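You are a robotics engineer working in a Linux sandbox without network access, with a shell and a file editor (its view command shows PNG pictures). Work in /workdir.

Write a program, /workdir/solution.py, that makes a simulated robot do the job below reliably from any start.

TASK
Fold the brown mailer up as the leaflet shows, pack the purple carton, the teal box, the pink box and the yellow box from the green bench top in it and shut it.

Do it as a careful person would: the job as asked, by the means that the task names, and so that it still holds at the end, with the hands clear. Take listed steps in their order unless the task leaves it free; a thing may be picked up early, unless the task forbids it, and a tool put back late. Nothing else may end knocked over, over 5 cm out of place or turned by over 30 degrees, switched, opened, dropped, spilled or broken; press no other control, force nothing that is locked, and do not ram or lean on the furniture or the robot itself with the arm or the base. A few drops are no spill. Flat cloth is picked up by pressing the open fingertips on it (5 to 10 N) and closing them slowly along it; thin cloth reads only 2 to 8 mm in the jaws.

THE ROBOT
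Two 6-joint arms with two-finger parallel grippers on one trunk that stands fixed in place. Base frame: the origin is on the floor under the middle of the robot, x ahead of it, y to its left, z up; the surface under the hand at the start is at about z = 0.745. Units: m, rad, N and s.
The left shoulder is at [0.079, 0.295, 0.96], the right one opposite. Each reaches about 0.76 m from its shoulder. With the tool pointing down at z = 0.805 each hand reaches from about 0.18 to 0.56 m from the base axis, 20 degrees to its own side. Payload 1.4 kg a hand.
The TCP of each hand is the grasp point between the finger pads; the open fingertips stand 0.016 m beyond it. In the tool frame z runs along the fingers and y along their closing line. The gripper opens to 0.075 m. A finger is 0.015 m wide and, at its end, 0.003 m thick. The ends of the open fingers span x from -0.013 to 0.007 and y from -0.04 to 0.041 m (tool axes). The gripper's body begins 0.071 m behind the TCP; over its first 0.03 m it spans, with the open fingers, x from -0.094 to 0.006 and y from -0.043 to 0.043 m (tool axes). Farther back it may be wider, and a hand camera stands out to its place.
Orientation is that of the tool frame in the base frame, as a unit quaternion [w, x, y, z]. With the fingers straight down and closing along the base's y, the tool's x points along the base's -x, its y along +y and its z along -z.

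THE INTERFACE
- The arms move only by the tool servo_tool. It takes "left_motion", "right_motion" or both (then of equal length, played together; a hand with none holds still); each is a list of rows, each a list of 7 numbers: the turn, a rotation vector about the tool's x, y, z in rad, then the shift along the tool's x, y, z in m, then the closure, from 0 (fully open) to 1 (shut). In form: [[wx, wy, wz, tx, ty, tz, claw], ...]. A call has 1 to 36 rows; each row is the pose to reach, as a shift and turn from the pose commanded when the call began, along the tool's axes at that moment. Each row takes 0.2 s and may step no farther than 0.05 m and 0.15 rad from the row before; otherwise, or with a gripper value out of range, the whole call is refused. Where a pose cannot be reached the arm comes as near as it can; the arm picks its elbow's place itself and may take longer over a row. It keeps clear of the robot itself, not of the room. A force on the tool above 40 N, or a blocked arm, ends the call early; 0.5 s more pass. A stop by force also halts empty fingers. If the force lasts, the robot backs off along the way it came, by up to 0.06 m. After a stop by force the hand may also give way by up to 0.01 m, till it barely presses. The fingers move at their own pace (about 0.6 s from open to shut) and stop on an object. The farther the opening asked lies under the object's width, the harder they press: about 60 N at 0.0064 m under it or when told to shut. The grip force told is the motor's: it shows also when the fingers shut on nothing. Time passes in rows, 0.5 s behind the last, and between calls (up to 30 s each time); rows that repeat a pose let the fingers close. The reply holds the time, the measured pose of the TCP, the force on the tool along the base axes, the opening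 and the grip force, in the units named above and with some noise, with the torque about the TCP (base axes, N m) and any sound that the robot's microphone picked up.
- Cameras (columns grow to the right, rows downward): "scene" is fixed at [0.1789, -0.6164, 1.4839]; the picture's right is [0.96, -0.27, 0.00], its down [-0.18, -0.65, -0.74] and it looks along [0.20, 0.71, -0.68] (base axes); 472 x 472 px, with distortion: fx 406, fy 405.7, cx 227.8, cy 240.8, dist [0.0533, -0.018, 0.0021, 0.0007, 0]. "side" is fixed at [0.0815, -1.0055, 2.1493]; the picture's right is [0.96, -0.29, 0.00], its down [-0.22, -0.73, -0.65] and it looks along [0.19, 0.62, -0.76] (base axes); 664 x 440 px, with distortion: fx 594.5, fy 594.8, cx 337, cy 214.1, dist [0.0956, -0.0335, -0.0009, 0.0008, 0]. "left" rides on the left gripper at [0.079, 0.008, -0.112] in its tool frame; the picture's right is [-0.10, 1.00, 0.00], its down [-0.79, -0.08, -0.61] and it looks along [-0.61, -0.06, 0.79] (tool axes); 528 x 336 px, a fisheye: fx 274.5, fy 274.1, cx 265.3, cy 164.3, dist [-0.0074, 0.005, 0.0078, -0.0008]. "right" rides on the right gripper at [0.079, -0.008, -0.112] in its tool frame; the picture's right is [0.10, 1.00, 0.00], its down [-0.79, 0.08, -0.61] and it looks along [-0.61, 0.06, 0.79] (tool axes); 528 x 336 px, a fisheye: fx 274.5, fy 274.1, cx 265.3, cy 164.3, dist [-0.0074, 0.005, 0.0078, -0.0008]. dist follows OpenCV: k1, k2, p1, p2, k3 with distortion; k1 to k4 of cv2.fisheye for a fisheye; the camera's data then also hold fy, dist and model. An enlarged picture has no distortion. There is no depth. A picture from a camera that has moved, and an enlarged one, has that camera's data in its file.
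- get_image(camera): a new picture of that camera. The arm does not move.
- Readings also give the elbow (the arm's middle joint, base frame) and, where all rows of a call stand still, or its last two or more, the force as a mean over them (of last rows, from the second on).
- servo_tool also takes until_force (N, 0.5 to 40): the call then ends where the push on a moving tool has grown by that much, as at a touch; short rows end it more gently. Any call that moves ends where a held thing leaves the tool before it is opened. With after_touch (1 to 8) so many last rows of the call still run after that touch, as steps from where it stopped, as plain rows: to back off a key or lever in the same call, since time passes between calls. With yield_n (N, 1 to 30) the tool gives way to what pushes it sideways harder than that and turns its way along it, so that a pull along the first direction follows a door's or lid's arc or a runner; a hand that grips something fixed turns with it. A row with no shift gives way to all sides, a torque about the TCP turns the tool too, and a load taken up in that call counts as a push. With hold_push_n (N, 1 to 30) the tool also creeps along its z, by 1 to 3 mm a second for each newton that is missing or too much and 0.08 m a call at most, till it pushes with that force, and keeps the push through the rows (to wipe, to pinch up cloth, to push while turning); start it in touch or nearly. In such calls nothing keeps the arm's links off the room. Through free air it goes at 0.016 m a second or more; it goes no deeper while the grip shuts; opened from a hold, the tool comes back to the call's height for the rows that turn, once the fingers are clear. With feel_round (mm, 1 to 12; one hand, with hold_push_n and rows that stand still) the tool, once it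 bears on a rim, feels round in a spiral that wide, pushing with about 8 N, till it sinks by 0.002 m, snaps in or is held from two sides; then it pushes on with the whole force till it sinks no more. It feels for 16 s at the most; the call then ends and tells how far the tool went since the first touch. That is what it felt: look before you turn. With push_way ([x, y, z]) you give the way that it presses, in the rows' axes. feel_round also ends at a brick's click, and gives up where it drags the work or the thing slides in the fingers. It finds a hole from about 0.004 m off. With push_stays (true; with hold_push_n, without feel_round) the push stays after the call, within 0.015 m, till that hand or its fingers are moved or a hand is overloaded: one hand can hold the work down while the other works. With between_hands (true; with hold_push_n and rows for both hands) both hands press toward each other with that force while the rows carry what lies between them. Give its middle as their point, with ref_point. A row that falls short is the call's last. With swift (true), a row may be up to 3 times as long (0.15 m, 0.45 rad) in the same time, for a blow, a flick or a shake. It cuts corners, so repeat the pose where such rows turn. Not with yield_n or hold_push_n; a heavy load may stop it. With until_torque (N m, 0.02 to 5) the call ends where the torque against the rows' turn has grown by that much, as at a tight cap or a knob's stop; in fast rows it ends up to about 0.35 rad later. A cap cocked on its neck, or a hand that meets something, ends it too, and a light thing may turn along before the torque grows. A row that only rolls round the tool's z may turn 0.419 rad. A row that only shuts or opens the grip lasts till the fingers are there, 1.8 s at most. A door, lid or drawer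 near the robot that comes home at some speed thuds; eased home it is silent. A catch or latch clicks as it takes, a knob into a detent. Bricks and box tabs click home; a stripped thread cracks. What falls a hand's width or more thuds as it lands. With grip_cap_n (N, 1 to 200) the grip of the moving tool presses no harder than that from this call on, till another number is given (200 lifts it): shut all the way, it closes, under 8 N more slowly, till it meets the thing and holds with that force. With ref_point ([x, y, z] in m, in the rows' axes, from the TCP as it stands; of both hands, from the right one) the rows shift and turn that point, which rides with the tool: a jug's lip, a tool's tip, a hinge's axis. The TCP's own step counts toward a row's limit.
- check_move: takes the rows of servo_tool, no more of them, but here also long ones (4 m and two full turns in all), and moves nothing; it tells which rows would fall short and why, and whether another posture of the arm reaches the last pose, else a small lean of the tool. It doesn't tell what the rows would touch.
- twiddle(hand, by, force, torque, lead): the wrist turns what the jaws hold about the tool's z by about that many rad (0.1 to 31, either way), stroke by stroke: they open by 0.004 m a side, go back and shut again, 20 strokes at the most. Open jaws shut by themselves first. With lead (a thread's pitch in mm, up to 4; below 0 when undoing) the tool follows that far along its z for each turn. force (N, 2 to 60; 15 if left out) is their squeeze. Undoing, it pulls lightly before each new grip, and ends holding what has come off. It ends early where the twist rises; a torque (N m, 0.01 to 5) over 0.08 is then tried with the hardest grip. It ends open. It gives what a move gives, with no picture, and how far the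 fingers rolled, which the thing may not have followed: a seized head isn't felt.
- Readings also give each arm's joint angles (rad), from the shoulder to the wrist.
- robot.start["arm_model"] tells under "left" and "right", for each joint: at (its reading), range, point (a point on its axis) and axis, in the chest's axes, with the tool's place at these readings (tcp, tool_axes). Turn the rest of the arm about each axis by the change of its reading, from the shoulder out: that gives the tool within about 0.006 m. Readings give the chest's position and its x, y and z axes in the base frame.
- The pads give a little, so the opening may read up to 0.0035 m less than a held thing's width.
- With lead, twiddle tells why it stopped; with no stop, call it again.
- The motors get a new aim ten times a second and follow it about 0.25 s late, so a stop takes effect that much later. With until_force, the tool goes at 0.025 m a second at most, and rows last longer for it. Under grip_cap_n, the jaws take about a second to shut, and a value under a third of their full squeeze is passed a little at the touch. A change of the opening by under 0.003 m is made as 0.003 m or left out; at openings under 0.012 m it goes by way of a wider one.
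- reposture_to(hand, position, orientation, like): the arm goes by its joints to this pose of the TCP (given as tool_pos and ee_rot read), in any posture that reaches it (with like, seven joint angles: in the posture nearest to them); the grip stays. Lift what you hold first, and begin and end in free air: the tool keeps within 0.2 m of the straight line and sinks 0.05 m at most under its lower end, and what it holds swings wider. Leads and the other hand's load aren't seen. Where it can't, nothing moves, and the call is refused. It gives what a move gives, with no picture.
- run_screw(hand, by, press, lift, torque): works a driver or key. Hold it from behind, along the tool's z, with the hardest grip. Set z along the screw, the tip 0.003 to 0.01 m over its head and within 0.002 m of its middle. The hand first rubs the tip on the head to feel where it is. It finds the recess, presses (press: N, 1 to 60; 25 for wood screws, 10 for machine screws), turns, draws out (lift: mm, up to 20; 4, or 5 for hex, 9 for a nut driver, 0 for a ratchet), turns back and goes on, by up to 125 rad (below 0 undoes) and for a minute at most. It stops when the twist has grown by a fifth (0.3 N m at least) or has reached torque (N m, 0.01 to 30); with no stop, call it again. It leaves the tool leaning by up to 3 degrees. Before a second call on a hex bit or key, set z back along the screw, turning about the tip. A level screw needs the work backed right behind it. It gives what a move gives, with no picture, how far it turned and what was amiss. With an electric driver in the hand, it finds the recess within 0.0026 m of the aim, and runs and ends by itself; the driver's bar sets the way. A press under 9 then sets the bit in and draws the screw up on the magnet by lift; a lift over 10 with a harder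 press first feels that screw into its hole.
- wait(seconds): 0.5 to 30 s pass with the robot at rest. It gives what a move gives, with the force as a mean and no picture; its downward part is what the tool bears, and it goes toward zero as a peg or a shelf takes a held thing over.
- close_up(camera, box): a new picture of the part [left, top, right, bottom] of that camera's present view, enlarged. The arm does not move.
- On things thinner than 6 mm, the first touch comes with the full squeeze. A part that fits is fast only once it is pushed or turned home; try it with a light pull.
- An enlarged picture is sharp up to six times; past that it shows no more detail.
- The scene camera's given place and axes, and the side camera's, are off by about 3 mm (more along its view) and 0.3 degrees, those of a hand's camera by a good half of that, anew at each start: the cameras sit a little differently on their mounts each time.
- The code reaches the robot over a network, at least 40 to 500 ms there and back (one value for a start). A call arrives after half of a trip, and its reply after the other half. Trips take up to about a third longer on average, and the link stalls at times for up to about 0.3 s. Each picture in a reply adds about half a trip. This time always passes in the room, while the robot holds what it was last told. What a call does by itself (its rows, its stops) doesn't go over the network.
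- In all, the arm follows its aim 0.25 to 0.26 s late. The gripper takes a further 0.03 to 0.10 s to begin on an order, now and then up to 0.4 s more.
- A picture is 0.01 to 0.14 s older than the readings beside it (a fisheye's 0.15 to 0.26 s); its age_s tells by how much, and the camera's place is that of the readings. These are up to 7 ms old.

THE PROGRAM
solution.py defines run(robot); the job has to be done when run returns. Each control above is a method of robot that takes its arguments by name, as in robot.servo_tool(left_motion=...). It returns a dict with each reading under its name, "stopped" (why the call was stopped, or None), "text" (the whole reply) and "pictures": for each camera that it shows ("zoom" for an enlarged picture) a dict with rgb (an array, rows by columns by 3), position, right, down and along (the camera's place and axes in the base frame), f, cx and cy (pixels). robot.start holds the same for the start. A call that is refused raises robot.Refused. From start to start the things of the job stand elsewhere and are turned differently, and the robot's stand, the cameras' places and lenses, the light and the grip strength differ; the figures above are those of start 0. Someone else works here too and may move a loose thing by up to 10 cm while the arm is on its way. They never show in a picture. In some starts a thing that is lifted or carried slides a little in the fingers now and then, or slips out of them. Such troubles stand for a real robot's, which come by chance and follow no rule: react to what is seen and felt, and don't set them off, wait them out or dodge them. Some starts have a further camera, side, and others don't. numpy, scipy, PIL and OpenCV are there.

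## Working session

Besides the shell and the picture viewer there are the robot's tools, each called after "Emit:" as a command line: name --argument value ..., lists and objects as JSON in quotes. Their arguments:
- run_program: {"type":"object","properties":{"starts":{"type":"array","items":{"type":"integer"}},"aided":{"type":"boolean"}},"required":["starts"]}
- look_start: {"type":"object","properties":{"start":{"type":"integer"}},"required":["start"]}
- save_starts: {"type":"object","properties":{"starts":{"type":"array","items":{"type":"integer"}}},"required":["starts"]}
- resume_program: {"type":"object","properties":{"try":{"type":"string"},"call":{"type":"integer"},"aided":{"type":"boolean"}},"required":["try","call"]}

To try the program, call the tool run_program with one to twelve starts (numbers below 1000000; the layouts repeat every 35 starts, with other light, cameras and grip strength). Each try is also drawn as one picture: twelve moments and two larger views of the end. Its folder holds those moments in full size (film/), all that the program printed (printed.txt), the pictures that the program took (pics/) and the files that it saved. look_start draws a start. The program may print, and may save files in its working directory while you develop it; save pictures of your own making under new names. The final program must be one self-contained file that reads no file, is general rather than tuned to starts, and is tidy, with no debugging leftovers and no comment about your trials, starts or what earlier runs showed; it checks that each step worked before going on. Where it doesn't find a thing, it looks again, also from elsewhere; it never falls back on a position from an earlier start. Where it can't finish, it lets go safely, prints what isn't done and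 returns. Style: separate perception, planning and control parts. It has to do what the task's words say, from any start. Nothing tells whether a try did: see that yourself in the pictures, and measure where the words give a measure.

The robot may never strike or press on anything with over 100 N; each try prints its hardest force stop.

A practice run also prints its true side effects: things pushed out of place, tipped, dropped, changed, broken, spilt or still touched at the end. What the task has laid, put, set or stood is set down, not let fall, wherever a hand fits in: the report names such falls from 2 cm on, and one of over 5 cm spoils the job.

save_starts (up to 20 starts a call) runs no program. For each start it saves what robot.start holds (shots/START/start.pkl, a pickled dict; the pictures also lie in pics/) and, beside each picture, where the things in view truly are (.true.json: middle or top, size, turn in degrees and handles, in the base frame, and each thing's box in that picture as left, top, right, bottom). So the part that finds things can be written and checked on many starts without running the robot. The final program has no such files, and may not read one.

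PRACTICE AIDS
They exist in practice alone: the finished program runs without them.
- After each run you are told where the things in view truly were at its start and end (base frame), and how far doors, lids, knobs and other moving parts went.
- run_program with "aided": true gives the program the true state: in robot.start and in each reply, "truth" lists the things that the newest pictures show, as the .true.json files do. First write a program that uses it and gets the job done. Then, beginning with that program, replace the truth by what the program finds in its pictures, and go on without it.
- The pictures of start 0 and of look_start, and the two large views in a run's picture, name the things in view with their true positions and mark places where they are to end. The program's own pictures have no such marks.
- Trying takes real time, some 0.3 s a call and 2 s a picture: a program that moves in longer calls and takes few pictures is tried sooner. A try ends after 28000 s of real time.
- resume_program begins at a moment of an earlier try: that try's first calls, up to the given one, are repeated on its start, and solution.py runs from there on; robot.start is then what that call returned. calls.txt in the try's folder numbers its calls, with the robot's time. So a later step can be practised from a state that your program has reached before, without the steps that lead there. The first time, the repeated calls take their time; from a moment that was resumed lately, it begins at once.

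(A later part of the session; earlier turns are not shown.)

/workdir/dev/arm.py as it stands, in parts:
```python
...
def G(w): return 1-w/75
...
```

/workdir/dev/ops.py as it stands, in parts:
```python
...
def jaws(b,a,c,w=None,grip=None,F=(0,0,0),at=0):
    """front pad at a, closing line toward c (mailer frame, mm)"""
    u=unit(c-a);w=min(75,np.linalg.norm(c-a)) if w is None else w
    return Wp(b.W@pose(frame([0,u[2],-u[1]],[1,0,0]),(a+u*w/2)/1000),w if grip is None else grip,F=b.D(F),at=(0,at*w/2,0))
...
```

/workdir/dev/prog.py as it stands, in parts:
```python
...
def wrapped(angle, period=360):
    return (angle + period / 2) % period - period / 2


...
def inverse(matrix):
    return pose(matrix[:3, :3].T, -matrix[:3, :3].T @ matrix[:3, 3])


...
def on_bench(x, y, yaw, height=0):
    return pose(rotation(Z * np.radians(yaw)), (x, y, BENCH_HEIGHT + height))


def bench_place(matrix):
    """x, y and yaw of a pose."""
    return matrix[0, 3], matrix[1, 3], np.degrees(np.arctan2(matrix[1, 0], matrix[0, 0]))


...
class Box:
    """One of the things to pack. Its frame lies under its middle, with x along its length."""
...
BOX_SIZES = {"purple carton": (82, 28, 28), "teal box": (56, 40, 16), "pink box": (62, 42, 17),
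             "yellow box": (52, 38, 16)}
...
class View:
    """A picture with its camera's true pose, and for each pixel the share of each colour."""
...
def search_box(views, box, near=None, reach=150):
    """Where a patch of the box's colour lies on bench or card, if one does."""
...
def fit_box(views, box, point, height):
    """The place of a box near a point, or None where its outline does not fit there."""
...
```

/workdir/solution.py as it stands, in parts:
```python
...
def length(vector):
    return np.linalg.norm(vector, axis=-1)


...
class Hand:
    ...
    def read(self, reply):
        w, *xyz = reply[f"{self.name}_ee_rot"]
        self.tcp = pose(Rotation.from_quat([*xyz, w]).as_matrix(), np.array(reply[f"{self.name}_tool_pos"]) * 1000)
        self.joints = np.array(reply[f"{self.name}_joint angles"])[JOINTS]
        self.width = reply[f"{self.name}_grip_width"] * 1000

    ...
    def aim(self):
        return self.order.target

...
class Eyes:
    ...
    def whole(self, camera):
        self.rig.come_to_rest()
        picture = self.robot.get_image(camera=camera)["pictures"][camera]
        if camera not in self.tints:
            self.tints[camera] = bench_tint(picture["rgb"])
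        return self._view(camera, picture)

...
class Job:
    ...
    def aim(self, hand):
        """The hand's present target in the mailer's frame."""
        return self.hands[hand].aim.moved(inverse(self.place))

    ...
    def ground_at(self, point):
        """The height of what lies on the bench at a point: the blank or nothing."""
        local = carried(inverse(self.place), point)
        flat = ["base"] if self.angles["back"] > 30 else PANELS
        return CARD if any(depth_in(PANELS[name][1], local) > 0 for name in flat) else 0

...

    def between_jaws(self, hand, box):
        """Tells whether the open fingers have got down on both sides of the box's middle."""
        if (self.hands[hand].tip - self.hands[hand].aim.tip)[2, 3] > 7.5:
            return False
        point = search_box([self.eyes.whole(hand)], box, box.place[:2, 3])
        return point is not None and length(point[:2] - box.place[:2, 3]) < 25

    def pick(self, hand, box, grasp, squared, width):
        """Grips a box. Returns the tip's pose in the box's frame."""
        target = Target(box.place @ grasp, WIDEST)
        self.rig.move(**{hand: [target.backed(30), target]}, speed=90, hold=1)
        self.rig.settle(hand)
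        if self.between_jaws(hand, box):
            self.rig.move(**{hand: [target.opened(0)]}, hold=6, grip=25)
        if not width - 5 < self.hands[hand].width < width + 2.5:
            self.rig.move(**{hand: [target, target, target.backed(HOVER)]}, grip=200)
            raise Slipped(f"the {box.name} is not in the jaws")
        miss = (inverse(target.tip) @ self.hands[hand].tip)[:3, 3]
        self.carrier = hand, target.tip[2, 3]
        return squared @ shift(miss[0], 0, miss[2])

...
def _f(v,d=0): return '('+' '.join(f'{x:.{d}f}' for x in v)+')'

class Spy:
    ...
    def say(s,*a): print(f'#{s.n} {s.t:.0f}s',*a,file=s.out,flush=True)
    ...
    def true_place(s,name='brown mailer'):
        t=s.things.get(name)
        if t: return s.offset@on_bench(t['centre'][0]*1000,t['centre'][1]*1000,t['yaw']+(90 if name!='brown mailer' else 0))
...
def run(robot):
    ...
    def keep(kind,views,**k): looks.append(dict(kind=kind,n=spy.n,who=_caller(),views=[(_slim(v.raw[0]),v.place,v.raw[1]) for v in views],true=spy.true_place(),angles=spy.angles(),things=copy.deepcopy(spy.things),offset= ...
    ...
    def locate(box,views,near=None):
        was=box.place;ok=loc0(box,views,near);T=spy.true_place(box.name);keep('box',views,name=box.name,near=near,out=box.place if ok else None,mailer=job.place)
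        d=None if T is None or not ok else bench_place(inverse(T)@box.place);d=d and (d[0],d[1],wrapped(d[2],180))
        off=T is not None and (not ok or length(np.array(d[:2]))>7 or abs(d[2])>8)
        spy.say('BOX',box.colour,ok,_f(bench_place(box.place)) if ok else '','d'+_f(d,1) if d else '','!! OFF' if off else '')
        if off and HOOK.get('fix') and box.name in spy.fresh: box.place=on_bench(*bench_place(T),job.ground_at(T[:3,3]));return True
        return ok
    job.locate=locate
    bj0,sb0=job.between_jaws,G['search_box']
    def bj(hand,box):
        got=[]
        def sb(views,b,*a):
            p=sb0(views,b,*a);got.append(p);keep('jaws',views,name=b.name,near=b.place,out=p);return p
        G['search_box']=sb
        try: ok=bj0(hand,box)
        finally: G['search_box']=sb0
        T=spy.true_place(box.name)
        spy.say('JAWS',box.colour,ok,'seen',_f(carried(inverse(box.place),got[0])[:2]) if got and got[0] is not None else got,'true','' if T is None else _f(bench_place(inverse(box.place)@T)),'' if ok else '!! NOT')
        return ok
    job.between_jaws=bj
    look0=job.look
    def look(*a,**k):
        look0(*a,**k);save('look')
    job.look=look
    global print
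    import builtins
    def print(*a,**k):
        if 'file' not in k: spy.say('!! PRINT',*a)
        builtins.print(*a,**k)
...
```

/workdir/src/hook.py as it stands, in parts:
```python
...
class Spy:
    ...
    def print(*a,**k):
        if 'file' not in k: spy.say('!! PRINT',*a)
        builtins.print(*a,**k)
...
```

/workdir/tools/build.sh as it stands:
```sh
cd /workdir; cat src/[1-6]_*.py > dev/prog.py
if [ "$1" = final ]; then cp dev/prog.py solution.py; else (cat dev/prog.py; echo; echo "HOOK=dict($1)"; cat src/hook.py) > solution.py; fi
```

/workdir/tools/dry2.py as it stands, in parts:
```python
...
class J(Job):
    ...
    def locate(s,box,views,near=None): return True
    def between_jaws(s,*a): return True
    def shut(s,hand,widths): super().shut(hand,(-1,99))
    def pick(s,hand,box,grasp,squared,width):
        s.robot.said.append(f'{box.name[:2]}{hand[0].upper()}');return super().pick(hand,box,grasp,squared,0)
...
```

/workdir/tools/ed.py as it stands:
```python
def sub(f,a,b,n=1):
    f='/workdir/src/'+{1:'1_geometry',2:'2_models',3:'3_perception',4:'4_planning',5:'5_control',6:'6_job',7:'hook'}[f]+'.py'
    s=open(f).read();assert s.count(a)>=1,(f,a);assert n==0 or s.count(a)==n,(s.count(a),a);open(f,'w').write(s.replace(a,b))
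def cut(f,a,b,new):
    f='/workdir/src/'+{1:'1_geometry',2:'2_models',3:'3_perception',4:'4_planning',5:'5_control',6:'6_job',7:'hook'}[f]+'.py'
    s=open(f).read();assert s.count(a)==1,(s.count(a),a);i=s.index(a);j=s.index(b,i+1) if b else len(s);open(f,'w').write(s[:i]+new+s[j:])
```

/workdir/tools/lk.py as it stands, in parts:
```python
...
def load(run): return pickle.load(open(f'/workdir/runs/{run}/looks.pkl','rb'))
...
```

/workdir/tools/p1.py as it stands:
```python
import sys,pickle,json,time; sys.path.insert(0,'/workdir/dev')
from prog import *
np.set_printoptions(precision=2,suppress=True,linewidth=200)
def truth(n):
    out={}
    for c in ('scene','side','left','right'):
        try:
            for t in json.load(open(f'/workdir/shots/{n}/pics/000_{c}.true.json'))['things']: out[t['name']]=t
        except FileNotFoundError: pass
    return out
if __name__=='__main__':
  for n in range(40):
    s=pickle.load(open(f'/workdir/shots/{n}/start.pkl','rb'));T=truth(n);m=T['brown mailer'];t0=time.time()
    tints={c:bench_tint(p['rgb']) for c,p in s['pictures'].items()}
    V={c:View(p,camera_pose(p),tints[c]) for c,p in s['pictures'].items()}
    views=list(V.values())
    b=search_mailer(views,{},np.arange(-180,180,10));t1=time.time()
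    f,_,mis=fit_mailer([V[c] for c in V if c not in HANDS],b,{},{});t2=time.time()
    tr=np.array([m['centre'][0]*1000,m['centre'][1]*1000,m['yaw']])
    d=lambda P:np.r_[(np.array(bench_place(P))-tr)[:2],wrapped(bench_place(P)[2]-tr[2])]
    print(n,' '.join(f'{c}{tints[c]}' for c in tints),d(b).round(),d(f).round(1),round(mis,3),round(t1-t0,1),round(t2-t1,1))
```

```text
truly, at the start (base frame, m): brown mailer middle [0.339, 0.056, 0.746], turned -81.0 degrees; purple carton middle [0.51, -0.233, 0.759], turned 2.0 degrees; brown mailer inside top [0.343, 0.056, 0.748], turned -81.0 degrees; teal box middle [0.408, -0.24, 0.753], turned -2.0 degrees; pink box middle [0.496, 0.334, 0.753], turned 79.0 degrees; yellow box middle [0.388, 0.398, 0.753], turned 115.0 degrees; brown mailer right front ear middle [0.269, -0.079, 0.746], turned to -0.0 degrees (shut 90.0, open 0.0); brown mailer left outer wall middle [0.318, 0.186, 0.746], turned to -0.0 degrees (shut 90.0, open 0.0); brown mailer left front ear middle [0.229, 0.16, 0.746], turned to -0.0 degrees (shut 90.0, open 0.0); brown mailer left wall top middle [0.311, 0.223, 0.746], turned to 0.0 degrees (shut 90.0, open 0.0); brown mailer right outer wall middle [0.361, -0.075, 0.746], turned to -0.0 degrees (shut 90.0, open 0.0); brown mailer left inner wall middle [0.305, 0.26, 0.746], turned to 0.0 degrees (shut 90.0, open 0.0); brown mailer right wall top middle [0.367, -0.112, 0.746], turned to 0.0 degrees (shut 90.0, open 0.0); brown mailer front wall middle [0.248, 0.041, 0.746], turned to 0.0 degrees (shut 90.0, open 0.0); brown mailer left back ear middle [0.41, 0.19, 0.746], turned to 0.0 degrees (shut 90.0, open 0.0); brown mailer right inner wall middle [0.373, -0.148, 0.746], turned to 0.0 degrees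 (shut 90.0, open 0.0)
truly, at the end (base frame, m): brown mailer middle [0.339, 0.056, 0.746], turned -81.0 degrees; purple carton middle [0.51, -0.233, 0.759], turned 2.0 degrees; brown mailer inside top [0.343, 0.056, 0.748], turned -81.0 degrees; teal box middle [0.408, -0.24, 0.753], turned -2.0 degrees; pink box middle [0.573, 0.362, 0.753], turned 82.0 degrees; yellow box middle [0.386, 0.437, 0.753], turned 106.0 degrees; brown mailer left inner wall middle [0.305, 0.26, 0.746], turned to 0.0 degrees (shut 90.0, open 0.0); brown mailer left wall top middle [0.311, 0.223, 0.746], turned to 0.0 degrees (shut 90.0, open 0.0); brown mailer left outer wall middle [0.318, 0.186, 0.746], turned to -0.0 degrees (shut 90.0, open 0.0); brown mailer left back ear middle [0.41, 0.19, 0.746], turned to 0.0 degrees (shut 90.0, open 0.0); brown mailer left front ear middle [0.229, 0.16, 0.746], turned to -0.0 degrees (shut 90.0, open 0.0); brown mailer right inner wall middle [0.373, -0.148, 0.746], turned to 0.0 degrees (shut 90.0, open 0.0); brown mailer left lid wing middle [0.503, 0.197, 0.746], turned to 0.0 degrees (shut 90.0, open 0.0); brown mailer right wall top middle [0.367, -0.112, 0.746], turned to 0.0 degrees (shut 90.0, open 0.0); brown mailer back wall middle [0.431, 0.071, 0.746], turned to -0.0 degrees (shut 90.0, open 0.0); brown mailer front wall middle [0.248, 0.041, 0.746], turned to 0.0 degrees (shut 90.0, open 0.0)
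truly, parts that move: brown mailer right front ear turns from 90 (shut) to 0 (open) degrees: -0 at the start, -0 to -0 on the way, -0 at the end; brown mailer left outer wall turns from 90 (shut) to 0 (open) degrees: -0 at the start, -0 to -0 on the way, -0 at the end; brown mailer left front ear turns from 90 (shut) to 0 (open) degrees: -0 at the start, -0 to -0 on the way, -0 at the end; brown mailer left wall top turns from 90 (shut) to 0 (open) degrees: 0 at the start, 0 to 0 on the way, 0 at the end; brown mailer right outer wall turns from 90 (shut) to 0 (open) degrees: -0 at the start, -0 to -0 on the way, -0 at the end; brown mailer left inner wall turns from 90 (shut) to 0 (open) degrees: 0 at the start, 0 to 0 on the way, 0 at the end; brown mailer right wall top turns from 90 (shut) to 0 (open) degrees: 0 at the start, 0 to 0 on the way, 0 at the end; brown mailer front wall turns from 90 (shut) to 0 (open) degrees: 0 at the start, 0 to 0 on the way, 0 at the end
Trying again: the pink box is not in the jaws.
Trying again: the pink box is not in the jaws.
Trying again: the pink box is not in the jaws.
Trying again: the pink box is not in the jaws.
Trying again: the pink box is not in the jaws.
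Trying again: the pink box is not in the jaws.
Stopped in clear the boxes out of the way: the pink box could not be moved

start 37: the program ran to its end; ended at 322 s after 244 calls; force stops 0; side effects: none; picture: runs/083_start37/film.png
truly, at the start (base frame, m): brown mailer middle [0.45, 0.015, 0.746], turned -126.0 degrees; purple carton middle [0.369, -0.334, 0.759], turned -63.0 degrees; brown mailer inside top [0.453, 0.012, 0.748], turned -126.0 degrees; teal box middle [0.542, -0.313, 0.753], turned 151.0 degrees; pink box middle [0.561, 0.277, 0.753], turned 75.0 degrees; yellow box middle [0.357, 0.287, 0.753], turned 78.0 degrees; brown mailer front wall middle [0.375, 0.069, 0.746], turned to 0.0 degrees (shut 90.0, open 0.0); brown mailer right wall top middle [0.35, -0.122, 0.746], turned to 0.0 degrees (shut 90.0, open 0.0); brown mailer right outer wall middle [0.372, -0.092, 0.746], turned to -0.0 degrees (shut 90.0, open 0.0); brown mailer right inner wall middle [0.328, -0.152, 0.746], turned to 0.0 degrees (shut 90.0, open 0.0); brown mailer right front ear middle [0.305, -0.029, 0.746], turned to -0.0 degrees (shut 90.0, open 0.0); brown mailer left front ear middle [0.447, 0.167, 0.746], turned to -0.0 degrees (shut 90.0, open 0.0); brown mailer right back ear middle [0.453, -0.137, 0.746], turned to 0.0 degrees (shut 90.0, open 0.0); brown mailer left outer wall middle [0.528, 0.122, 0.746], turned to -0.0 degrees (shut 90.0, open 0.0); brown mailer left wall top middle [0.55, 0.152, 0.746], turned to 0.0 degrees (shut 90.0, open 0.0); brown mailer back wall middle [0.525, -0.04, 0.746], turned to -0.0 degrees (shut 90.0, open 0.0)
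truly, at the end (base frame, m): brown mailer middle [0.45, 0.015, 0.746], turned -126.0 degrees; purple carton middle [0.317, -0.364, 0.759], turned -63.0 degrees; brown mailer inside top [0.453, 0.012, 0.748], turned -126.0 degrees; teal box middle [0.542, -0.313, 0.753], turned 151.0 degrees; pink box middle [0.487, 0.411, 0.753], turned 106.0 degrees; yellow box middle [0.407, 0.407, 0.753], turned 106.0 degrees; brown mailer right inner wall middle [0.328, -0.152, 0.746], turned to 0.0 degrees (shut 90.0, open 0.0); brown mailer left front ear middle [0.447, 0.167, 0.746], turned to -0.0 degrees (shut 90.0, open 0.0); brown mailer right wall top middle [0.35, -0.122, 0.746], turned to 0.0 degrees (shut 90.0, open 0.0); brown mailer right back ear middle [0.453, -0.137, 0.746], turned to 0.0 degrees (shut 90.0, open 0.0); brown mailer front wall middle [0.375, 0.069, 0.746], turned to 0.0 degrees (shut 90.0, open 0.0); brown mailer right outer wall middle [0.372, -0.092, 0.746], turned to -0.0 degrees (shut 90.0, open 0.0); brown mailer right lid wing middle [0.533, -0.185, 0.746], turned to 0.0 degrees (shut 90.0, open 0.0); brown mailer left wall top middle [0.55, 0.152, 0.746], turned to 0.0 degrees (shut 90.0, open 0.0); brown mailer left outer wall middle [0.528, 0.122, 0.746], turned to -0.0 degrees (shut 90.0, open 0.0); brown mailer left inner wall middle [0.572, 0.182, 0.746], turned to 0.0 degrees (shut 90.0, open 0.0)
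truly, parts that move: brown mailer front wall turns from 90 (shut) to 0 (open) degrees: 0 at the start, 0 to 0 on the way, 0 at the end; brown mailer right wall top turns from 90 (shut) to 0 (open) degrees: 0 at the start, 0 to 0 on the way, 0 at the end; brown mailer right outer wall turns from 90 (shut) to 0 (open) degrees: -0 at the start, -0 to -0 on the way, -0 at the end; brown mailer right inner wall turns from 90 (shut) to 0 (open) degrees: 0 at the start, 0 to 0 on the way, 0 at the end; brown mailer right front ear turns from 90 (shut) to 0 (open) degrees: -0 at the start, -0 to -0 on the way, -0 at the end; brown mailer left front ear turns from 90 (shut) to 0 (open) degrees: -0 at the start, -0 to -0 on the way, -0 at the end; brown mailer right back ear turns from 90 (shut) to 0 (open) degrees: 0 at the start, 0 to 0 on the way, 0 at the end; brown mailer left outer wall turns from 90 (shut) to 0 (open) degrees: -0 at the start, -0 to -0 on the way, -0 at the end
Trying again: the pink box is not in the jaws.
Trying again: the pink box is not in the jaws.
Trying again: the pink box is not in the jaws.
Trying again: the pink box is not in the jaws.
Trying again: the purple carton is not in the jaws.
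Trying again: the purple carton is not in the jaws.
Trying again: the purple carton is not in the jaws.
Trying again: the purple carton is not in the jaws.
Trying again: the purple carton is not in the jaws.
Trying again: the purple carton is not in the jaws.
Stopped in clear the boxes out of the way: the purple carton could not be moved

start 38: the program ran to its end; ended at 174 s after 147 calls; force stops 0; side effects: none; picture: runs/083_start38/film.png
truly, at the start (base frame, m): brown mailer middle [0.394, 0.023, 0.747], turned -117.0 degrees; purple carton middle [0.568, -0.24, 0.759], turned -8.0 degrees; brown mailer inside top [0.398, 0.021, 0.748], turned -117.0 degrees; teal box middle [0.413, -0.21, 0.753], turned 132.0 degrees; pink box middle [0.443, 0.436, 0.753], turned -49.0 degrees; yellow box middle [0.601, 0.157, 0.753], turned -162.0 degrees; brown mailer front wall middle [0.311, 0.065, 0.747], turned to 0.0 degrees (shut 90.0, open 0.0); brown mailer left front ear middle [0.367, 0.173, 0.747], turned to -0.0 degrees (shut 90.0, open 0.0); brown mailer left outer wall middle [0.454, 0.141, 0.747], turned to -0.0 degrees (shut 90.0, open 0.0); brown mailer left wall top middle [0.471, 0.175, 0.747], turned to -0.0 degrees (shut 90.0, open 0.0); brown mailer right front ear middle [0.258, -0.044, 0.747], turned to -0.0 degrees (shut 90.0, open 0.0); brown mailer left inner wall middle [0.487, 0.208, 0.747], turned to -0.0 degrees (shut 90.0, open 0.0); brown mailer right outer wall middle [0.334, -0.095, 0.746], turned to -0.0 degrees (shut 90.0, open 0.0); brown mailer back wall middle [0.477, -0.019, 0.747], turned to 0.0 degrees (shut 90.0, open 0.0); brown mailer left back ear middle [0.531, 0.09, 0.747], turned to 0.0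 degrees (shut 90.0, open 0.0); brown mailer right wall top middle [0.317, -0.129, 0.746], turned to 0.0 degrees (shut 90.0, open 0.0)
truly, at the end (base frame, m): brown mailer middle [0.394, 0.023, 0.747], turned -117.0 degrees; purple carton middle [0.568, -0.24, 0.759], turned -8.0 degrees; brown mailer inside top [0.398, 0.021, 0.748], turned -117.0 degrees; teal box middle [0.413, -0.21, 0.753], turned 132.0 degrees; pink box middle [0.443, 0.436, 0.753], turned -49.0 degrees; yellow box middle [0.601, 0.157, 0.753], turned -162.0 degrees; brown mailer left front ear middle [0.367, 0.173, 0.747], turned to -0.0 degrees (shut 90.0, open 0.0); brown mailer right inner wall middle [0.301, -0.161, 0.746], turned to 0.0 degrees (shut 90.0, open 0.0); brown mailer left inner wall middle [0.487, 0.208, 0.747], turned to -0.0 degrees (shut 90.0, open 0.0); brown mailer right wall top middle [0.317, -0.129, 0.746], turned to 0.0 degrees (shut 90.0, open 0.0); brown mailer left wall top middle [0.471, 0.175, 0.747], turned to -0.0 degrees (shut 90.0, open 0.0); brown mailer left outer wall middle [0.454, 0.141, 0.747], turned to -0.0 degrees (shut 90.0, open 0.0); brown mailer right back ear middle [0.421, -0.126, 0.746], turned to 0.0 degrees (shut 90.0, open 0.0); brown mailer right outer wall middle [0.334, -0.095, 0.746], turned to -0.0 degrees (shut 90.0, open 0.0); brown mailer front wall middle [0.311, 0.065, 0.747], turned to 0.0 degrees (shut 90.0, open 0.0); brown mailer right lid wing middle [0.508, -0.16, 0.747], turned to 0.0 degrees (shut 90.0, open 0.0)
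truly, parts that move: brown mailer front wall turns from 90 (shut) to 0 (open) degrees: 0 at the start, 0 to 0 on the way, 0 at the end; brown mailer left front ear turns from 90 (shut) to 0 (open) degrees: -0 at the start, -0 to -0 on the way, -0 at the end; brown mailer left outer wall turns from 90 (shut) to 0 (open) degrees: -0 at the start, -0 to -0 on the way, -0 at the end; brown mailer left wall top turns from 90 (shut) to 0 (open) degrees: -0 at the start, -0 to -0 on the way, -0 at the end; brown mailer right front ear turns from 90 (shut) to 0 (open) degrees: -0 at the start, -0 to -0 on the way, -0 at the end; brown mailer left inner wall turns from 90 (shut) to 0 (open) degrees: -0 at the start, -0 to -0 on the way, -0 at the end; brown mailer right outer wall turns from 90 (shut) to 0 (open) degrees: -0 at the start, -0 to -0 on the way, -0 at the end; brown mailer back wall turns from 90 (shut) to 0 (open) degrees: 0 at the start, 0 to 0 on the way, 0 at the end
Trying again: the pink box is not in the jaws.
Trying again: the pink box is not in the jaws.
Trying again: the pink box is not in the jaws.
Trying again: the pink box is not in the jaws.
Trying again: the pink box is not in the jaws.
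Trying again: the pink box is not in the jaws.
Stopped in clear the boxes out of the way: the pink box could not be moved

start 39: the program ran to its end; ended at 209 s after 173 calls; force stops 0; side effects: none; picture: runs/083_start39/film.png
truly, at the start (base frame, m): brown mailer middle [0.328, 0.029, 0.746], turned -97.0 degrees; purple carton middle [0.278, -0.267, 0.759], turned -94.0 degrees; brown mailer inside top [0.332, 0.029, 0.748], turned -97.0 degrees; teal box middle [0.532, -0.239, 0.753], turned -103.0 degrees; pink box middle [0.327, 0.354, 0.753], turned 64.0 degrees; yellow box middle [0.242, 0.301, 0.753], turned 96.0 degrees; brown mailer left wall top middle [0.348, 0.198, 0.746], turned to 0.0 degrees (shut 90.0, open 0.0); brown mailer left inner wall middle [0.352, 0.235, 0.746], turned to 0.0 degrees (shut 90.0, open 0.0); brown mailer left outer wall middle [0.343, 0.161, 0.746], turned to -0.0 degrees (shut 90.0, open 0.0); brown mailer left front ear middle [0.251, 0.16, 0.746], turned to -0.0 degrees (shut 90.0, open 0.0); brown mailer left back ear middle [0.433, 0.139, 0.746], turned to 0.0 degrees (shut 90.0, open 0.0); brown mailer right front ear middle [0.223, -0.08, 0.746], turned to -0.0 degrees (shut 90.0, open 0.0); brown mailer right outer wall middle [0.312, -0.102, 0.746], turned to -0.0 degrees (shut 90.0, open 0.0); brown mailer right wall top middle [0.308, -0.139, 0.746], turned to 0.0 degrees (shut 90.0, open 0.0); brown mailer front wall middle [0.236, 0.04, 0.746], turned to 0.0 degrees (shut 90.0, open 0.0); brown mailer right inner wall middle [0.304, -0.176, 0.746], turned to 0.0 degrees (shut 90.0, open 0.0)
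truly, at the end (base frame, m): brown mailer middle [0.328, 0.029, 0.746], turned -97.0 degrees; purple carton middle [0.278, -0.267, 0.759], turned -94.0 degrees; brown mailer inside top [0.332, 0.029, 0.748], turned -97.0 degrees; teal box middle [0.532, -0.239, 0.753], turned -103.0 degrees; pink box middle [0.327, 0.354, 0.753], turned 64.0 degrees; yellow box middle [0.387, 0.443, 0.753], turned 60.0 degrees; brown mailer left inner wall middle [0.352, 0.235, 0.746], turned to 0.0 degrees (shut 90.0, open 0.0); brown mailer left wall top middle [0.348, 0.198, 0.746], turned to 0.0 degrees (shut 90.0, open 0.0); brown mailer left outer wall middle [0.343, 0.161, 0.746], turned to -0.0 degrees (shut 90.0, open 0.0); brown mailer left front ear middle [0.251, 0.16, 0.746], turned to -0.0 degrees (shut 90.0, open 0.0); brown mailer right inner wall middle [0.304, -0.176, 0.746], turned to 0.0 degrees (shut 90.0, open 0.0); brown mailer right wall top middle [0.308, -0.139, 0.746], turned to 0.0 degrees (shut 90.0, open 0.0); brown mailer left back ear middle [0.433, 0.139, 0.746], turned to 0.0 degrees (shut 90.0, open 0.0); brown mailer right outer wall middle [0.312, -0.102, 0.746], turned to -0.0 degrees (shut 90.0, open 0.0); brown mailer right back ear middle [0.405, -0.102, 0.746], turned to 0.0 degrees (shut 90.0, open 0.0); brown mailer front wall middle [0.236, 0.04, 0.746], turned to 0.0 degrees (shut 90.0, open 0.0)
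truly, parts that move: brown mailer left wall top turns from 90 (shut) to 0 (open) degrees: 0 at the start, 0 to 0 on the way, 0 at the end; brown mailer left inner wall turns from 90 (shut) to 0 (open) degrees: 0 at the start, 0 to 0 on the way, 0 at the end; brown mailer left outer wall turns from 90 (shut) to 0 (open) degrees: -0 at the start, -0 to -0 on the way, -0 at the end; brown mailer left front ear turns from 90 (shut) to 0 (open) degrees: -0 at the start, -0 to -0 on the way, -0 at the end; brown mailer left back ear turns from 90 (shut) to 0 (open) degrees: 0 at the start, 0 to 0 on the way, 0 at the end; brown mailer right front ear turns from 90 (shut) to 0 (open) degrees: -0 at the start, -0 to -0 on the way, -0 at the end; brown mailer right outer wall turns from 90 (shut) to 0 (open) degrees: -0 at the start, -0 to -0 on the way, -0 at the end; brown mailer right wall top turns from 90 (shut) to 0 (open) degrees: 0 at the start, 0 to 0 on the way, 0 at the end
Trying again: the pink box is not in the jaws.
Trying again: the pink box is not in the jaws.
Trying again: the pink box is not in the jaws.
Trying again: the pink box is not in the jaws.
Trying again: the pink box is not in the jaws.
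Trying again: the pink box is not in the jaws.
Stopped in clear the boxes out of the way: the pink box could not be moved
```

```bash
cd /workdir; for r in runs/083_*; do echo $r; grep JAWS $r/log.txt | awk '{$2="";print}' | cut -c1-70 | head -4; done
```

```text
runs/083_start30
#85  JAWS yellow True seen (-22 0) true (-3 3 1)
#95  JAWS pink False seen (-28 -0) true (-2 4 180) !! NOT
#106  JAWS pink False seen (-28 -1) true (-1 4 -180) !! NOT
#117  JAWS pink False seen (-28 2) true (-2 5 -180) !! NOT
runs/083_start36
#83  JAWS yellow True seen (-23 0) true (-3 -0 -179)
#94  JAWS pink False seen (41 28) true (69 41 -178) !! NOT
#110  JAWS pink False seen (-30 -1) true (-6 0 -180) !! NOT
#125  JAWS pink False seen (-28 2) true (-5 0 -179) !! NOT
runs/083_start37
#83  JAWS yellow True seen (-22 1) true (1 1 -180)
#94  JAWS pink False seen (28 -2) true (0 1 -1) !! NOT
#107  JAWS pink False seen (28 -1) true (0 1 -0) !! NOT
#119  JAWS pink False seen (28 2) true (-0 1 1) !! NOT
runs/083_start38
#80  JAWS pink False seen (-28 0) true (-2 0 1) !! NOT
#91  JAWS pink False seen (-28 1) true (-2 0 0) !! NOT
#104  JAWS pink False seen (-28 1) true (-1 0 0) !! NOT
#115  JAWS pink False seen (-28 1) true (-3 -1 0) !! NOT
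runs/083_start39
#83  JAWS yellow True seen (-12 1) true (0 2 180)
#96  JAWS pink False seen (27 -0) true (1 0 -0) !! NOT
#110  JAWS pink False seen (28 -2) true (2 0 1) !! NOT
#124  JAWS pink False seen (27 0) true (1 1 1) !! NOT
runs/083_start40
#81  JAWS yellow True seen (17 4) true (1 3 3)
#94  JAWS pink False seen (-28 4) true (1 1 -0) !! NOT
#107  JAWS pink False seen (-27 1) true (1 1 0) !! NOT
#120  JAWS pink False seen (-30 -1) true (-1 0 -0) !! NOT
runs/083_start41
#82  JAWS pink False seen (28 0) true (2 -3 1) !! NOT
#95  JAWS pink False seen (28 -0) true (1 -3 0) !! NOT
#108  JAWS pink False seen (28 -1) true (2 -2 -1) !! NOT
#121  JAWS pink False seen (28 -1) true (1 -3 -1) !! NOT
runs/083_start42
#81  JAWS yellow True seen (24 1) true (1 0 -1)
#94  JAWS pink False seen (-27 3) true (-1 -1 179) !! NOT
#108  JAWS pink False seen (-30 -0) true (-1 -2 180) !! NOT
#121  JAWS pink False seen (-27 0) true (-0 -2 179) !! NOT
runs/083_start49
#81  JAWS yellow True seen (1 18) true (1 5 -180)
#100  JAWS pink False seen (-27 1) true (-4 2 1) !! NOT
#113  JAWS pink False seen (-30 1) true (-5 1 1) !! NOT
#126  JAWS pink False seen (-31 -2) true (-3 0 1) !! NOT
runs/083_start54
#83  JAWS yellow True seen (22 -3) true (-1 -4 -1)
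#94  JAWS pink False seen (-28 0) true (-2 -0 -0) !! NOT
#107  JAWS pink False seen (-28 0) true (-2 -0 -0) !! NOT
#121  JAWS pink False seen (-30 2) true (-3 -0 1) !! NOT
runs/083_start56
#82  JAWS pink False seen (28 -0) true (-0 -2 -1) !! NOT
#95  JAWS pink False seen (28 -0) true (1 -2 -1) !! NOT
#107  JAWS pink False seen (28 -2) true (-0 -2 1) !! NOT
#119  JAWS pink False seen (28 0) true (1 -1 0) !! NOT
runs/083_start60
#82  JAWS pink True seen (-21 -2) true (1 -1 -1)
#94  JAWS yellow True seen (-25 0) true (-1 2 -180)
#107  JAWS teal True seen (-17 -1) true (0 -0 179)
#118  JAWS teal True seen (-24 -1) true (-3 4 -178)
```

```bash
cd /workdir; cat > /tmp/j.py <<'EOF'
import sys,glob; sys.path[:0]=['tools','dev']
from q import *
ims=[];import collections
res=collections.defaultdict(list)
for f in sorted(glob.glob('runs/083_*/looks.pkl')):
    L=[l for l in pickle.load(open(f,'rb')) if l['kind']=='jaws']
    seen=collections.Counter()
    for l in L:
        seen[l['name']]+=1
        if seen[l['name']]>2: continue
        (p,place,tint),=l['views'];p=dict(p,rgb=cv2.imdecode(p['png'],1));v=View(p,place,tint)
        b=Box(l['name'],BOX_SIZES[l['name']]);b.place=l['near'];t=l['things'][l['name']]
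        T=l['offset']@on_bench(t['centre'][0]*1000,t['centre'][1]*1000,t['yaw']+90)
        pt=search_box([v],b,b.place[:2,3]);out=None if pt is None else fit_box([v],b,pt,0)
        out2=fit_box([v],b,b.place[:3,3],0)
        g=lambda o:None if o is None else np.round([*bench_place(inverse(b.place)@o)[:2],wrapped(bench_place(inverse(b.place)@o)[2],180)]).astype(int).tolist()
        print(f[9:16],b.colour,'true',g(T),'fit',g(out),'fit at expected',g(out2))
        if seen[l['name']]==1 and len(ims)<12 and (b.colour!='yellow' or len(ims)<2): ims.append(p['rgb'][...,::-1])
ims+= [ims[0]*0]*(12-len(ims))
cv2.imwrite('v/jaws.png',cv2.resize(np.vstack([np.hstack(ims[i:i+3]) for i in range(0,12,3)]),None,fx=.7,fy=.7))
EOF
python3 /tmp/j.py
```

```text
start30 yellow true [-3, 3, 2] fit [2, -1, 0] fit at expected [1, 0, 0]
start30 pink true [-2, 4, 0] fit [-1, 0, 0] fit at expected [0, 0, 0]
start30 pink true [-1, 4, 0] fit [3, 0, 0] fit at expected [2, 0, 0]
start36 yellow true [-3, 0, 1] fit [0, 0, 0] fit at expected [0, 0, 1]
start36 pink true [69, 41, 2] fit [73, 40, 0] fit at expected [73, 40, 1]
start36 pink true [-6, 0, 0] fit [-3, 0, -1] fit at expected [-2, 0, -2]
start37 yellow true [1, 1, 0] fit [0, 1, 0] fit at expected [0, 1, 0]
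start37 pink true [0, 1, 0] fit [-1, -1, 0] fit at expected [-1, -1, 0]
start37 pink true [0, 1, 0] fit [-1, 0, 0] fit at expected [0, 0, 0]
start37 purple true [-61, -2, 0] fit None fit at expected None
start37 purple true [-1, -1, 0] fit [-3, -2, -1] fit at expected [-2, -1, 0]
start38 pink true [-2, 0, 1] fit [0, 0, 0] fit at expected [0, 0, 1]
start38 pink true [-2, 0, 0] fit [-1, 1, 0] fit at expected [0, 0, -1]
start39 yellow true [0, 2, 0] fit [1, 2, 0] fit at expected [1, 2, 0]
start39 pink true [1, 0, 0] fit [-1, 0, -1] fit at expected [-1, 0, -1]
start39 pink true [2, 0, 1] fit [0, 0, 0] fit at expected [0, 0, 0]
start40 yellow true [1, 3, 3] fit [2, 2, 2] fit at expected [1, 2, 4]
start40 pink true [1, 1, 0] fit [0, 1, 0] fit at expected [-1, 1, 0]
start40 pink true [1, 1, 0] fit [0, 0, 0] fit at expected [-1, 0, 0]
start41 pink true [2, -3, 1] fit [1, 0, 0] fit at expected [1, -1, 2]
start41 pink true [1, -3, 0] fit [0, -1, 0] fit at expected [0, -1, 0]
start42 yellow true [1, 0, -1] fit [0, 0, -1] fit at expected [0, 1, -1]
start42 pink true [-1, -1, -1] fit [0, 1, -1] fit at expected [0, 1, 0]
start42 pink true [-1, -2, 0] fit [-1, -1, 0] fit at expected [-1, 0, 0]
start49 yellow true [1, 5, 0] fit [0, -5, -1] fit at expected [1, -4, -1]
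start49 pink true [-4, 2, 1] fit [2, 0, 0] fit at expected [1, 0, 0]
start49 pink true [-5, 1, 1] fit [0, -1, 0] fit at expected [0, 0, 2]
start54 yellow true [-1, -4, -1] fit [0, -1, 1] fit at expected [0, -1, 0]
start54 pink true [-2, 0, 0] fit [-1, 0, 0] fit at expected [-1, 0, 0]
start54 pink true [-2, 0, 0] fit [-1, 0, 0] fit at expected [-1, 1, 0]
start56 pink true [0, -2, -1] fit [-1, -1, 0] fit at expected [-1, -1, -3]
start56 pink true [1, -2, -1] fit [0, -1, 0] fit at expected [0, 0, -1]
start60 pink true [1, -1, -1] fit [1, -2, -1] fit at expected [1, -2, -1]
start60 yellow true [-1, 2, 0] fit [0, 1, 0] fit at expected [0, 1, 0]
start60 teal true [0, 0, -1] fit [-1, -1, -2] fit at expected [-1, 0, -1]
start60 teal true [-3, 4, 2] fit [3, -1, 0] fit at expected [2, -1, 2]
start60 purple true [0, 0, 0] fit [0, 0, 1] fit at expected [-1, 0, 0]
start60 purple true [0, 1, 0] fit [-1, 0, 0] fit at expected [-2, 1, 0]
```

View /workdir/v/jaws.png

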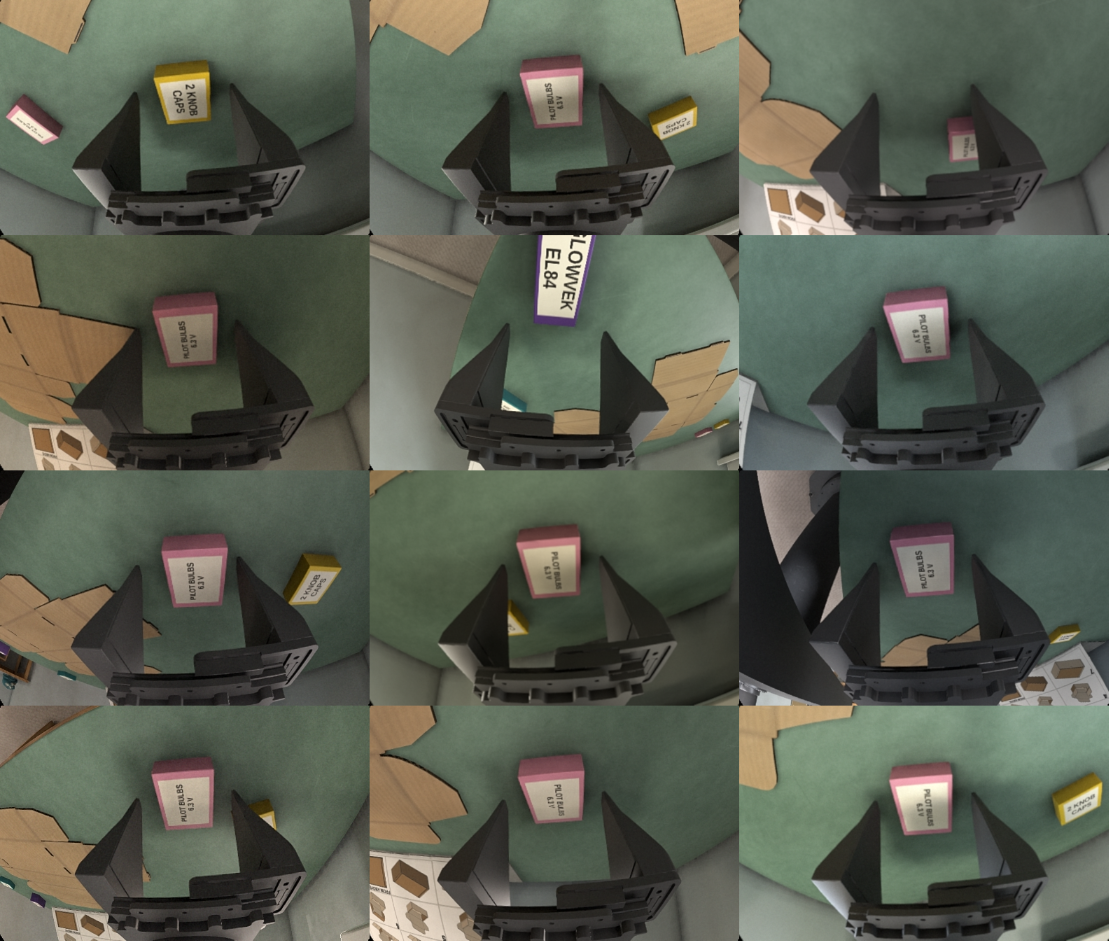

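```bash
cd /workdir; cat > /tmp/e1.py <<'EOF'
import sys; sys.path.insert(0,'tools')
from ed import *
cut(6,'    def between_jaws(self','    def pick(self','''    def has_moved(self, hand, box):
        """Tells whether the open fingers have landed on the box, or its middle is not between them."""
        if (self.hands[hand].tip - self.hands[hand].aim.tip)[2, 3] > 7.5:
            return True
        place = fit_box([self.eyes.whole(hand)], box, box.place[:3, 3], self.ground_at(box.place[:3, 3]))
        return place is not None and length((place - box.place)[:3, 3]) > 15

''')
sub(6,'if self.between_jaws(hand, box):','if not self.has_moved(hand, box):')
cut(7,"    bj0,sb0=job.between_jaws","    look0=job.look",'''    bj0,sb0=job.has_moved,G['fit_box']
    def bj(hand,box):
        got=[]
        def sb(views,b,*a):
            p=sb0(views,b,*a);got.append(p);keep('jaws',views,name=b.name,near=b.place,out=p);return p
        G['fit_box']=sb
        try: moved=bj0(hand,box)
        finally: G['fit_box']=sb0
        T=spy.true_place(box.name)
        spy.say('JAWS',box.colour,moved,'seen',_f(bench_place(inverse(box.place)@got[0])) if got and got[0] is not None else got,'true','' if T is None else _f(bench_place(inverse(box.place)@T)),'!! MOVED' if moved else '')
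        return moved
    job.has_moved=bj
''')
EOF
python3 /tmp/e1.py; sed -i 's/def between_jaws(s,\*a): return True/def has_moved(s,*a): return False/' tools/dry2.py; sh tools/build.sh "fix=0"; python3 -c "import ast;ast.parse(open('solution.py').read())"
```

```text
(no output)
```

Emit:
run_program --starts '[30,49]' --aided true

```text
start 30: the program ran to its end; ended at 989 s after 562 calls; force stops 0; side effects: none; picture: runs/084_start30/film.png
truly, at the start (base frame, m): brown mailer middle [0.377, 0.115, 0.746], turned -79.0 degrees; purple carton middle [0.594, -0.244, 0.759], turned -82.0 degrees; brown mailer inside top [0.381, 0.116, 0.748], turned -79.0 degrees; teal box middle [0.569, -0.064, 0.753], turned -118.0 degrees; pink box middle [0.495, 0.364, 0.753], turned 166.0 degrees; yellow box middle [0.338, 0.449, 0.753], turned -32.0 degrees; brown mailer left outer wall middle [0.35, 0.245, 0.746], turned to -0.0 degrees (shut 90.0, open 0.0); brown mailer left wall top middle [0.343, 0.282, 0.746], turned to 0.0 degrees (shut 90.0, open 0.0); brown mailer left front ear middle [0.263, 0.216, 0.746], turned to -0.0 degrees (shut 90.0, open 0.0); brown mailer left inner wall middle [0.336, 0.318, 0.746], turned to 0.0 degrees (shut 90.0, open 0.0); brown mailer left back ear middle [0.443, 0.252, 0.746], turned to 0.0 degrees (shut 90.0, open 0.0); brown mailer front wall middle [0.286, 0.097, 0.746], turned to 0.0 degrees (shut 90.0, open 0.0); brown mailer back wall middle [0.468, 0.134, 0.746], turned to -0.0 degrees (shut 90.0, open 0.0); brown mailer left lid wing middle [0.535, 0.262, 0.746], turned to 0.0 degrees (shut 90.0, open 0.0); brown mailer lid middle [0.558, 0.152, 0.746], turned to -0.0 degrees (shut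 90.0, open 0.0); brown mailer right front ear middle [0.311, -0.022, 0.746], turned to -0.0 degrees (shut 90.0, open 0.0)
truly, at the end (base frame, m): brown mailer middle [0.397, 0.006, 0.746], turned -90.0 degrees; purple carton middle [0.44, 0.006, 0.762], turned 180.0 degrees; brown mailer inside top [0.401, 0.006, 0.748], turned -90.0 degrees; teal box middle [0.378, 0.006, 0.756], turned -90.0 degrees; pink box middle [0.382, 0.049, 0.756], turned 90.0 degrees; yellow box middle [0.384, -0.036, 0.756], turned -93.0 degrees; brown mailer right wall top middle [0.397, -0.089, 0.815], turned to 78.2 degrees (shut 90.0, open 0.0); brown mailer left wall top middle [0.397, 0.102, 0.815], turned to 81.8 degrees (shut 90.0, open 0.0); brown mailer right front ear middle [0.364, -0.089, 0.78], turned to 89.5 degrees (shut 90.0, open 0.0); brown mailer left front ear middle [0.364, 0.102, 0.78], turned to 89.5 degrees (shut 90.0, open 0.0); brown mailer right outer wall middle [0.397, -0.092, 0.781], turned to 89.7 degrees (shut 90.0, open 0.0); brown mailer right lid wing middle [0.398, -0.075, 0.787], turned to 103.1 degrees (shut 90.0, open 0.0); brown mailer right inner wall middle [0.397, -0.085, 0.782], turned to 101.1 degrees (shut 90.0, open 0.0); brown mailer left outer wall middle [0.397, 0.105, 0.781], turned to 89.7 degrees (shut 90.0, open 0.0); brown mailer left inner wall middle [0.397, 0.098, 0.782], turned to 97.6 degrees (shut 90.0, open 0.0); brown mailer left lid wing middle [0.398, 0.088, 0.788], turned to 103.2 degrees (shut 90.0, open 0.0)
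truly, parts that move: brown mailer left outer wall turns from 90 (shut) to 0 (open) degrees: -0 at the start, -0 to 90.4 on the way, 89.7 at the end; brown mailer left wall top turns from 90 (shut) to 0 (open) degrees: 0 at the start, 0 to 99.1 on the way, 81.8 at the end; brown mailer left front ear turns from 90 (shut) to 0 (open) degrees: -0 at the start, -3.7 to 164.1 on the way, 89.5 at the end; brown mailer left inner wall turns from 90 (shut) to 0 (open) degrees: 0 at the start, 0 to 107.9 on the way, 97.6 at the end; brown mailer left back ear turns from 90 (shut) to 0 (open) degrees: 0 at the start, -3.1 to 146.1 on the way, 89.5 at the end; brown mailer front wall turns from 90 (shut) to 0 (open) degrees: 0 at the start, 0 to 136.4 on the way, 89.2 at the end; brown mailer back wall turns from 90 (shut) to 0 (open) degrees: -0 at the start, -0.8 to 137.6 on the way, 91.1 at the end; brown mailer left lid wing turns from 90 (shut) to 0 (open) degrees: 0 at the start, -1.3 to 172 on the way, 103.2 at the end
Trying again: the purple carton is not in the jaws.

start 49: the program ran to its end; ended at 1050 s after 596 calls; force stops 0; side effects: none; picture: runs/084_start49/film.png
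truly, at the start (base frame, m): brown mailer middle [0.421, -0.035, 0.746], turned -95.0 degrees; purple carton middle [0.645, -0.241, 0.759], turned -104.0 degrees; brown mailer inside top [0.425, -0.035, 0.748], turned -95.0 degrees; teal box middle [0.679, -0.337, 0.753], turned 113.0 degrees; pink box middle [0.689, 0.142, 0.753], turned -81.0 degrees; yellow box middle [0.687, 0.26, 0.753], turned 175.0 degrees; brown mailer right front ear middle [0.32, -0.149, 0.746], turned to -0.0 degrees (shut 90.0, open 0.0); brown mailer right wall top middle [0.407, -0.204, 0.746], turned to 0.0 degrees (shut 90.0, open 0.0); brown mailer right outer wall middle [0.41, -0.167, 0.746], turned to -0.0 degrees (shut 90.0, open 0.0); brown mailer right inner wall middle [0.404, -0.241, 0.746], turned to 0.0 degrees (shut 90.0, open 0.0); brown mailer right back ear middle [0.503, -0.163, 0.746], turned to 0.0 degrees (shut 90.0, open 0.0); brown mailer front wall middle [0.329, -0.028, 0.746], turned to 0.0 degrees (shut 90.0, open 0.0); brown mailer back wall middle [0.514, -0.043, 0.746], turned to -0.0 degrees (shut 90.0, open 0.0); brown mailer right lid wing middle [0.596, -0.162, 0.746], turned to 0.0 degrees (shut 90.0, open 0.0); brown mailer left front ear middle [0.34, 0.093, 0.746], turned to -0.0 degrees (shut 90.0, open 0.0); brown mailer lid middle [0.605, -0.05, 0.746], turned to -0.0 degrees (shut 90.0, open 0.0)
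truly, at the end (base frame, m): brown mailer middle [0.403, 0.002, 0.746], turned -90.0 degrees; purple carton middle [0.445, 0.004, 0.762], turned -180.0 degrees; brown mailer inside top [0.407, 0.002, 0.748], turned -90.0 degrees; teal box middle [0.385, 0.003, 0.756], turned 90.0 degrees; pink box middle [0.388, 0.045, 0.756], turned -90.0 degrees; yellow box middle [0.39, -0.04, 0.756], turned -94.0 degrees; brown mailer right wall top middle [0.403, -0.093, 0.815], turned to 77.0 degrees (shut 90.0, open 0.0); brown mailer left wall top middle [0.402, 0.097, 0.815], turned to 84.4 degrees (shut 90.0, open 0.0); brown mailer right front ear middle [0.37, -0.094, 0.779], turned to 89.5 degrees (shut 90.0, open 0.0); brown mailer right outer wall middle [0.403, -0.097, 0.781], turned to 89.7 degrees (shut 90.0, open 0.0); brown mailer right lid wing middle [0.404, -0.079, 0.787], turned to 103.2 degrees (shut 90.0, open 0.0); brown mailer right inner wall middle [0.403, -0.09, 0.783], turned to 102.2 degrees (shut 90.0, open 0.0); brown mailer left front ear middle [0.369, 0.097, 0.779], turned to 89.5 degrees (shut 90.0, open 0.0); brown mailer left outer wall middle [0.402, 0.1, 0.781], turned to 89.6 degrees (shut 90.0, open 0.0); brown mailer left inner wall middle [0.402, 0.093, 0.782], turned to 95.0 degrees (shut 90.0, open 0.0); brown mailer left lid wing middle [0.403, 0.083, 0.788], turned to 103.2 degrees (shut 90.0, open 0.0)
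truly, parts that move: brown mailer right front ear turns from 90 (shut) to 0 (open) degrees: -0 at the start, -6.2 to 160.1 on the way, 89.5 at the end; brown mailer right wall top turns from 90 (shut) to 0 (open) degrees: 0 at the start, 0 to 79.7 on the way, 77 at the end; brown mailer right outer wall turns from 90 (shut) to 0 (open) degrees: -0 at the start, -0 to 91.9 on the way, 89.7 at the end; brown mailer right inner wall turns from 90 (shut) to 0 (open) degrees: 0 at the start, 0 to 111.8 on the way, 102.2 at the end; brown mailer right back ear turns from 90 (shut) to 0 (open) degrees: 0 at the start, -1 to 155.9 on the way, 89.6 at the end; brown mailer front wall turns from 90 (shut) to 0 (open) degrees: 0 at the start, 0 to 138 on the way, 89.3 at the end; brown mailer back wall turns from 90 (shut) to 0 (open) degrees: -0 at the start, -0.7 to 138 on the way, 91.1 at the end; brown mailer right lid wing turns from 90 (shut) to 0 (open) degrees: 0 at the start, -0.6 to 172 on the way, 103.2 at the end
```

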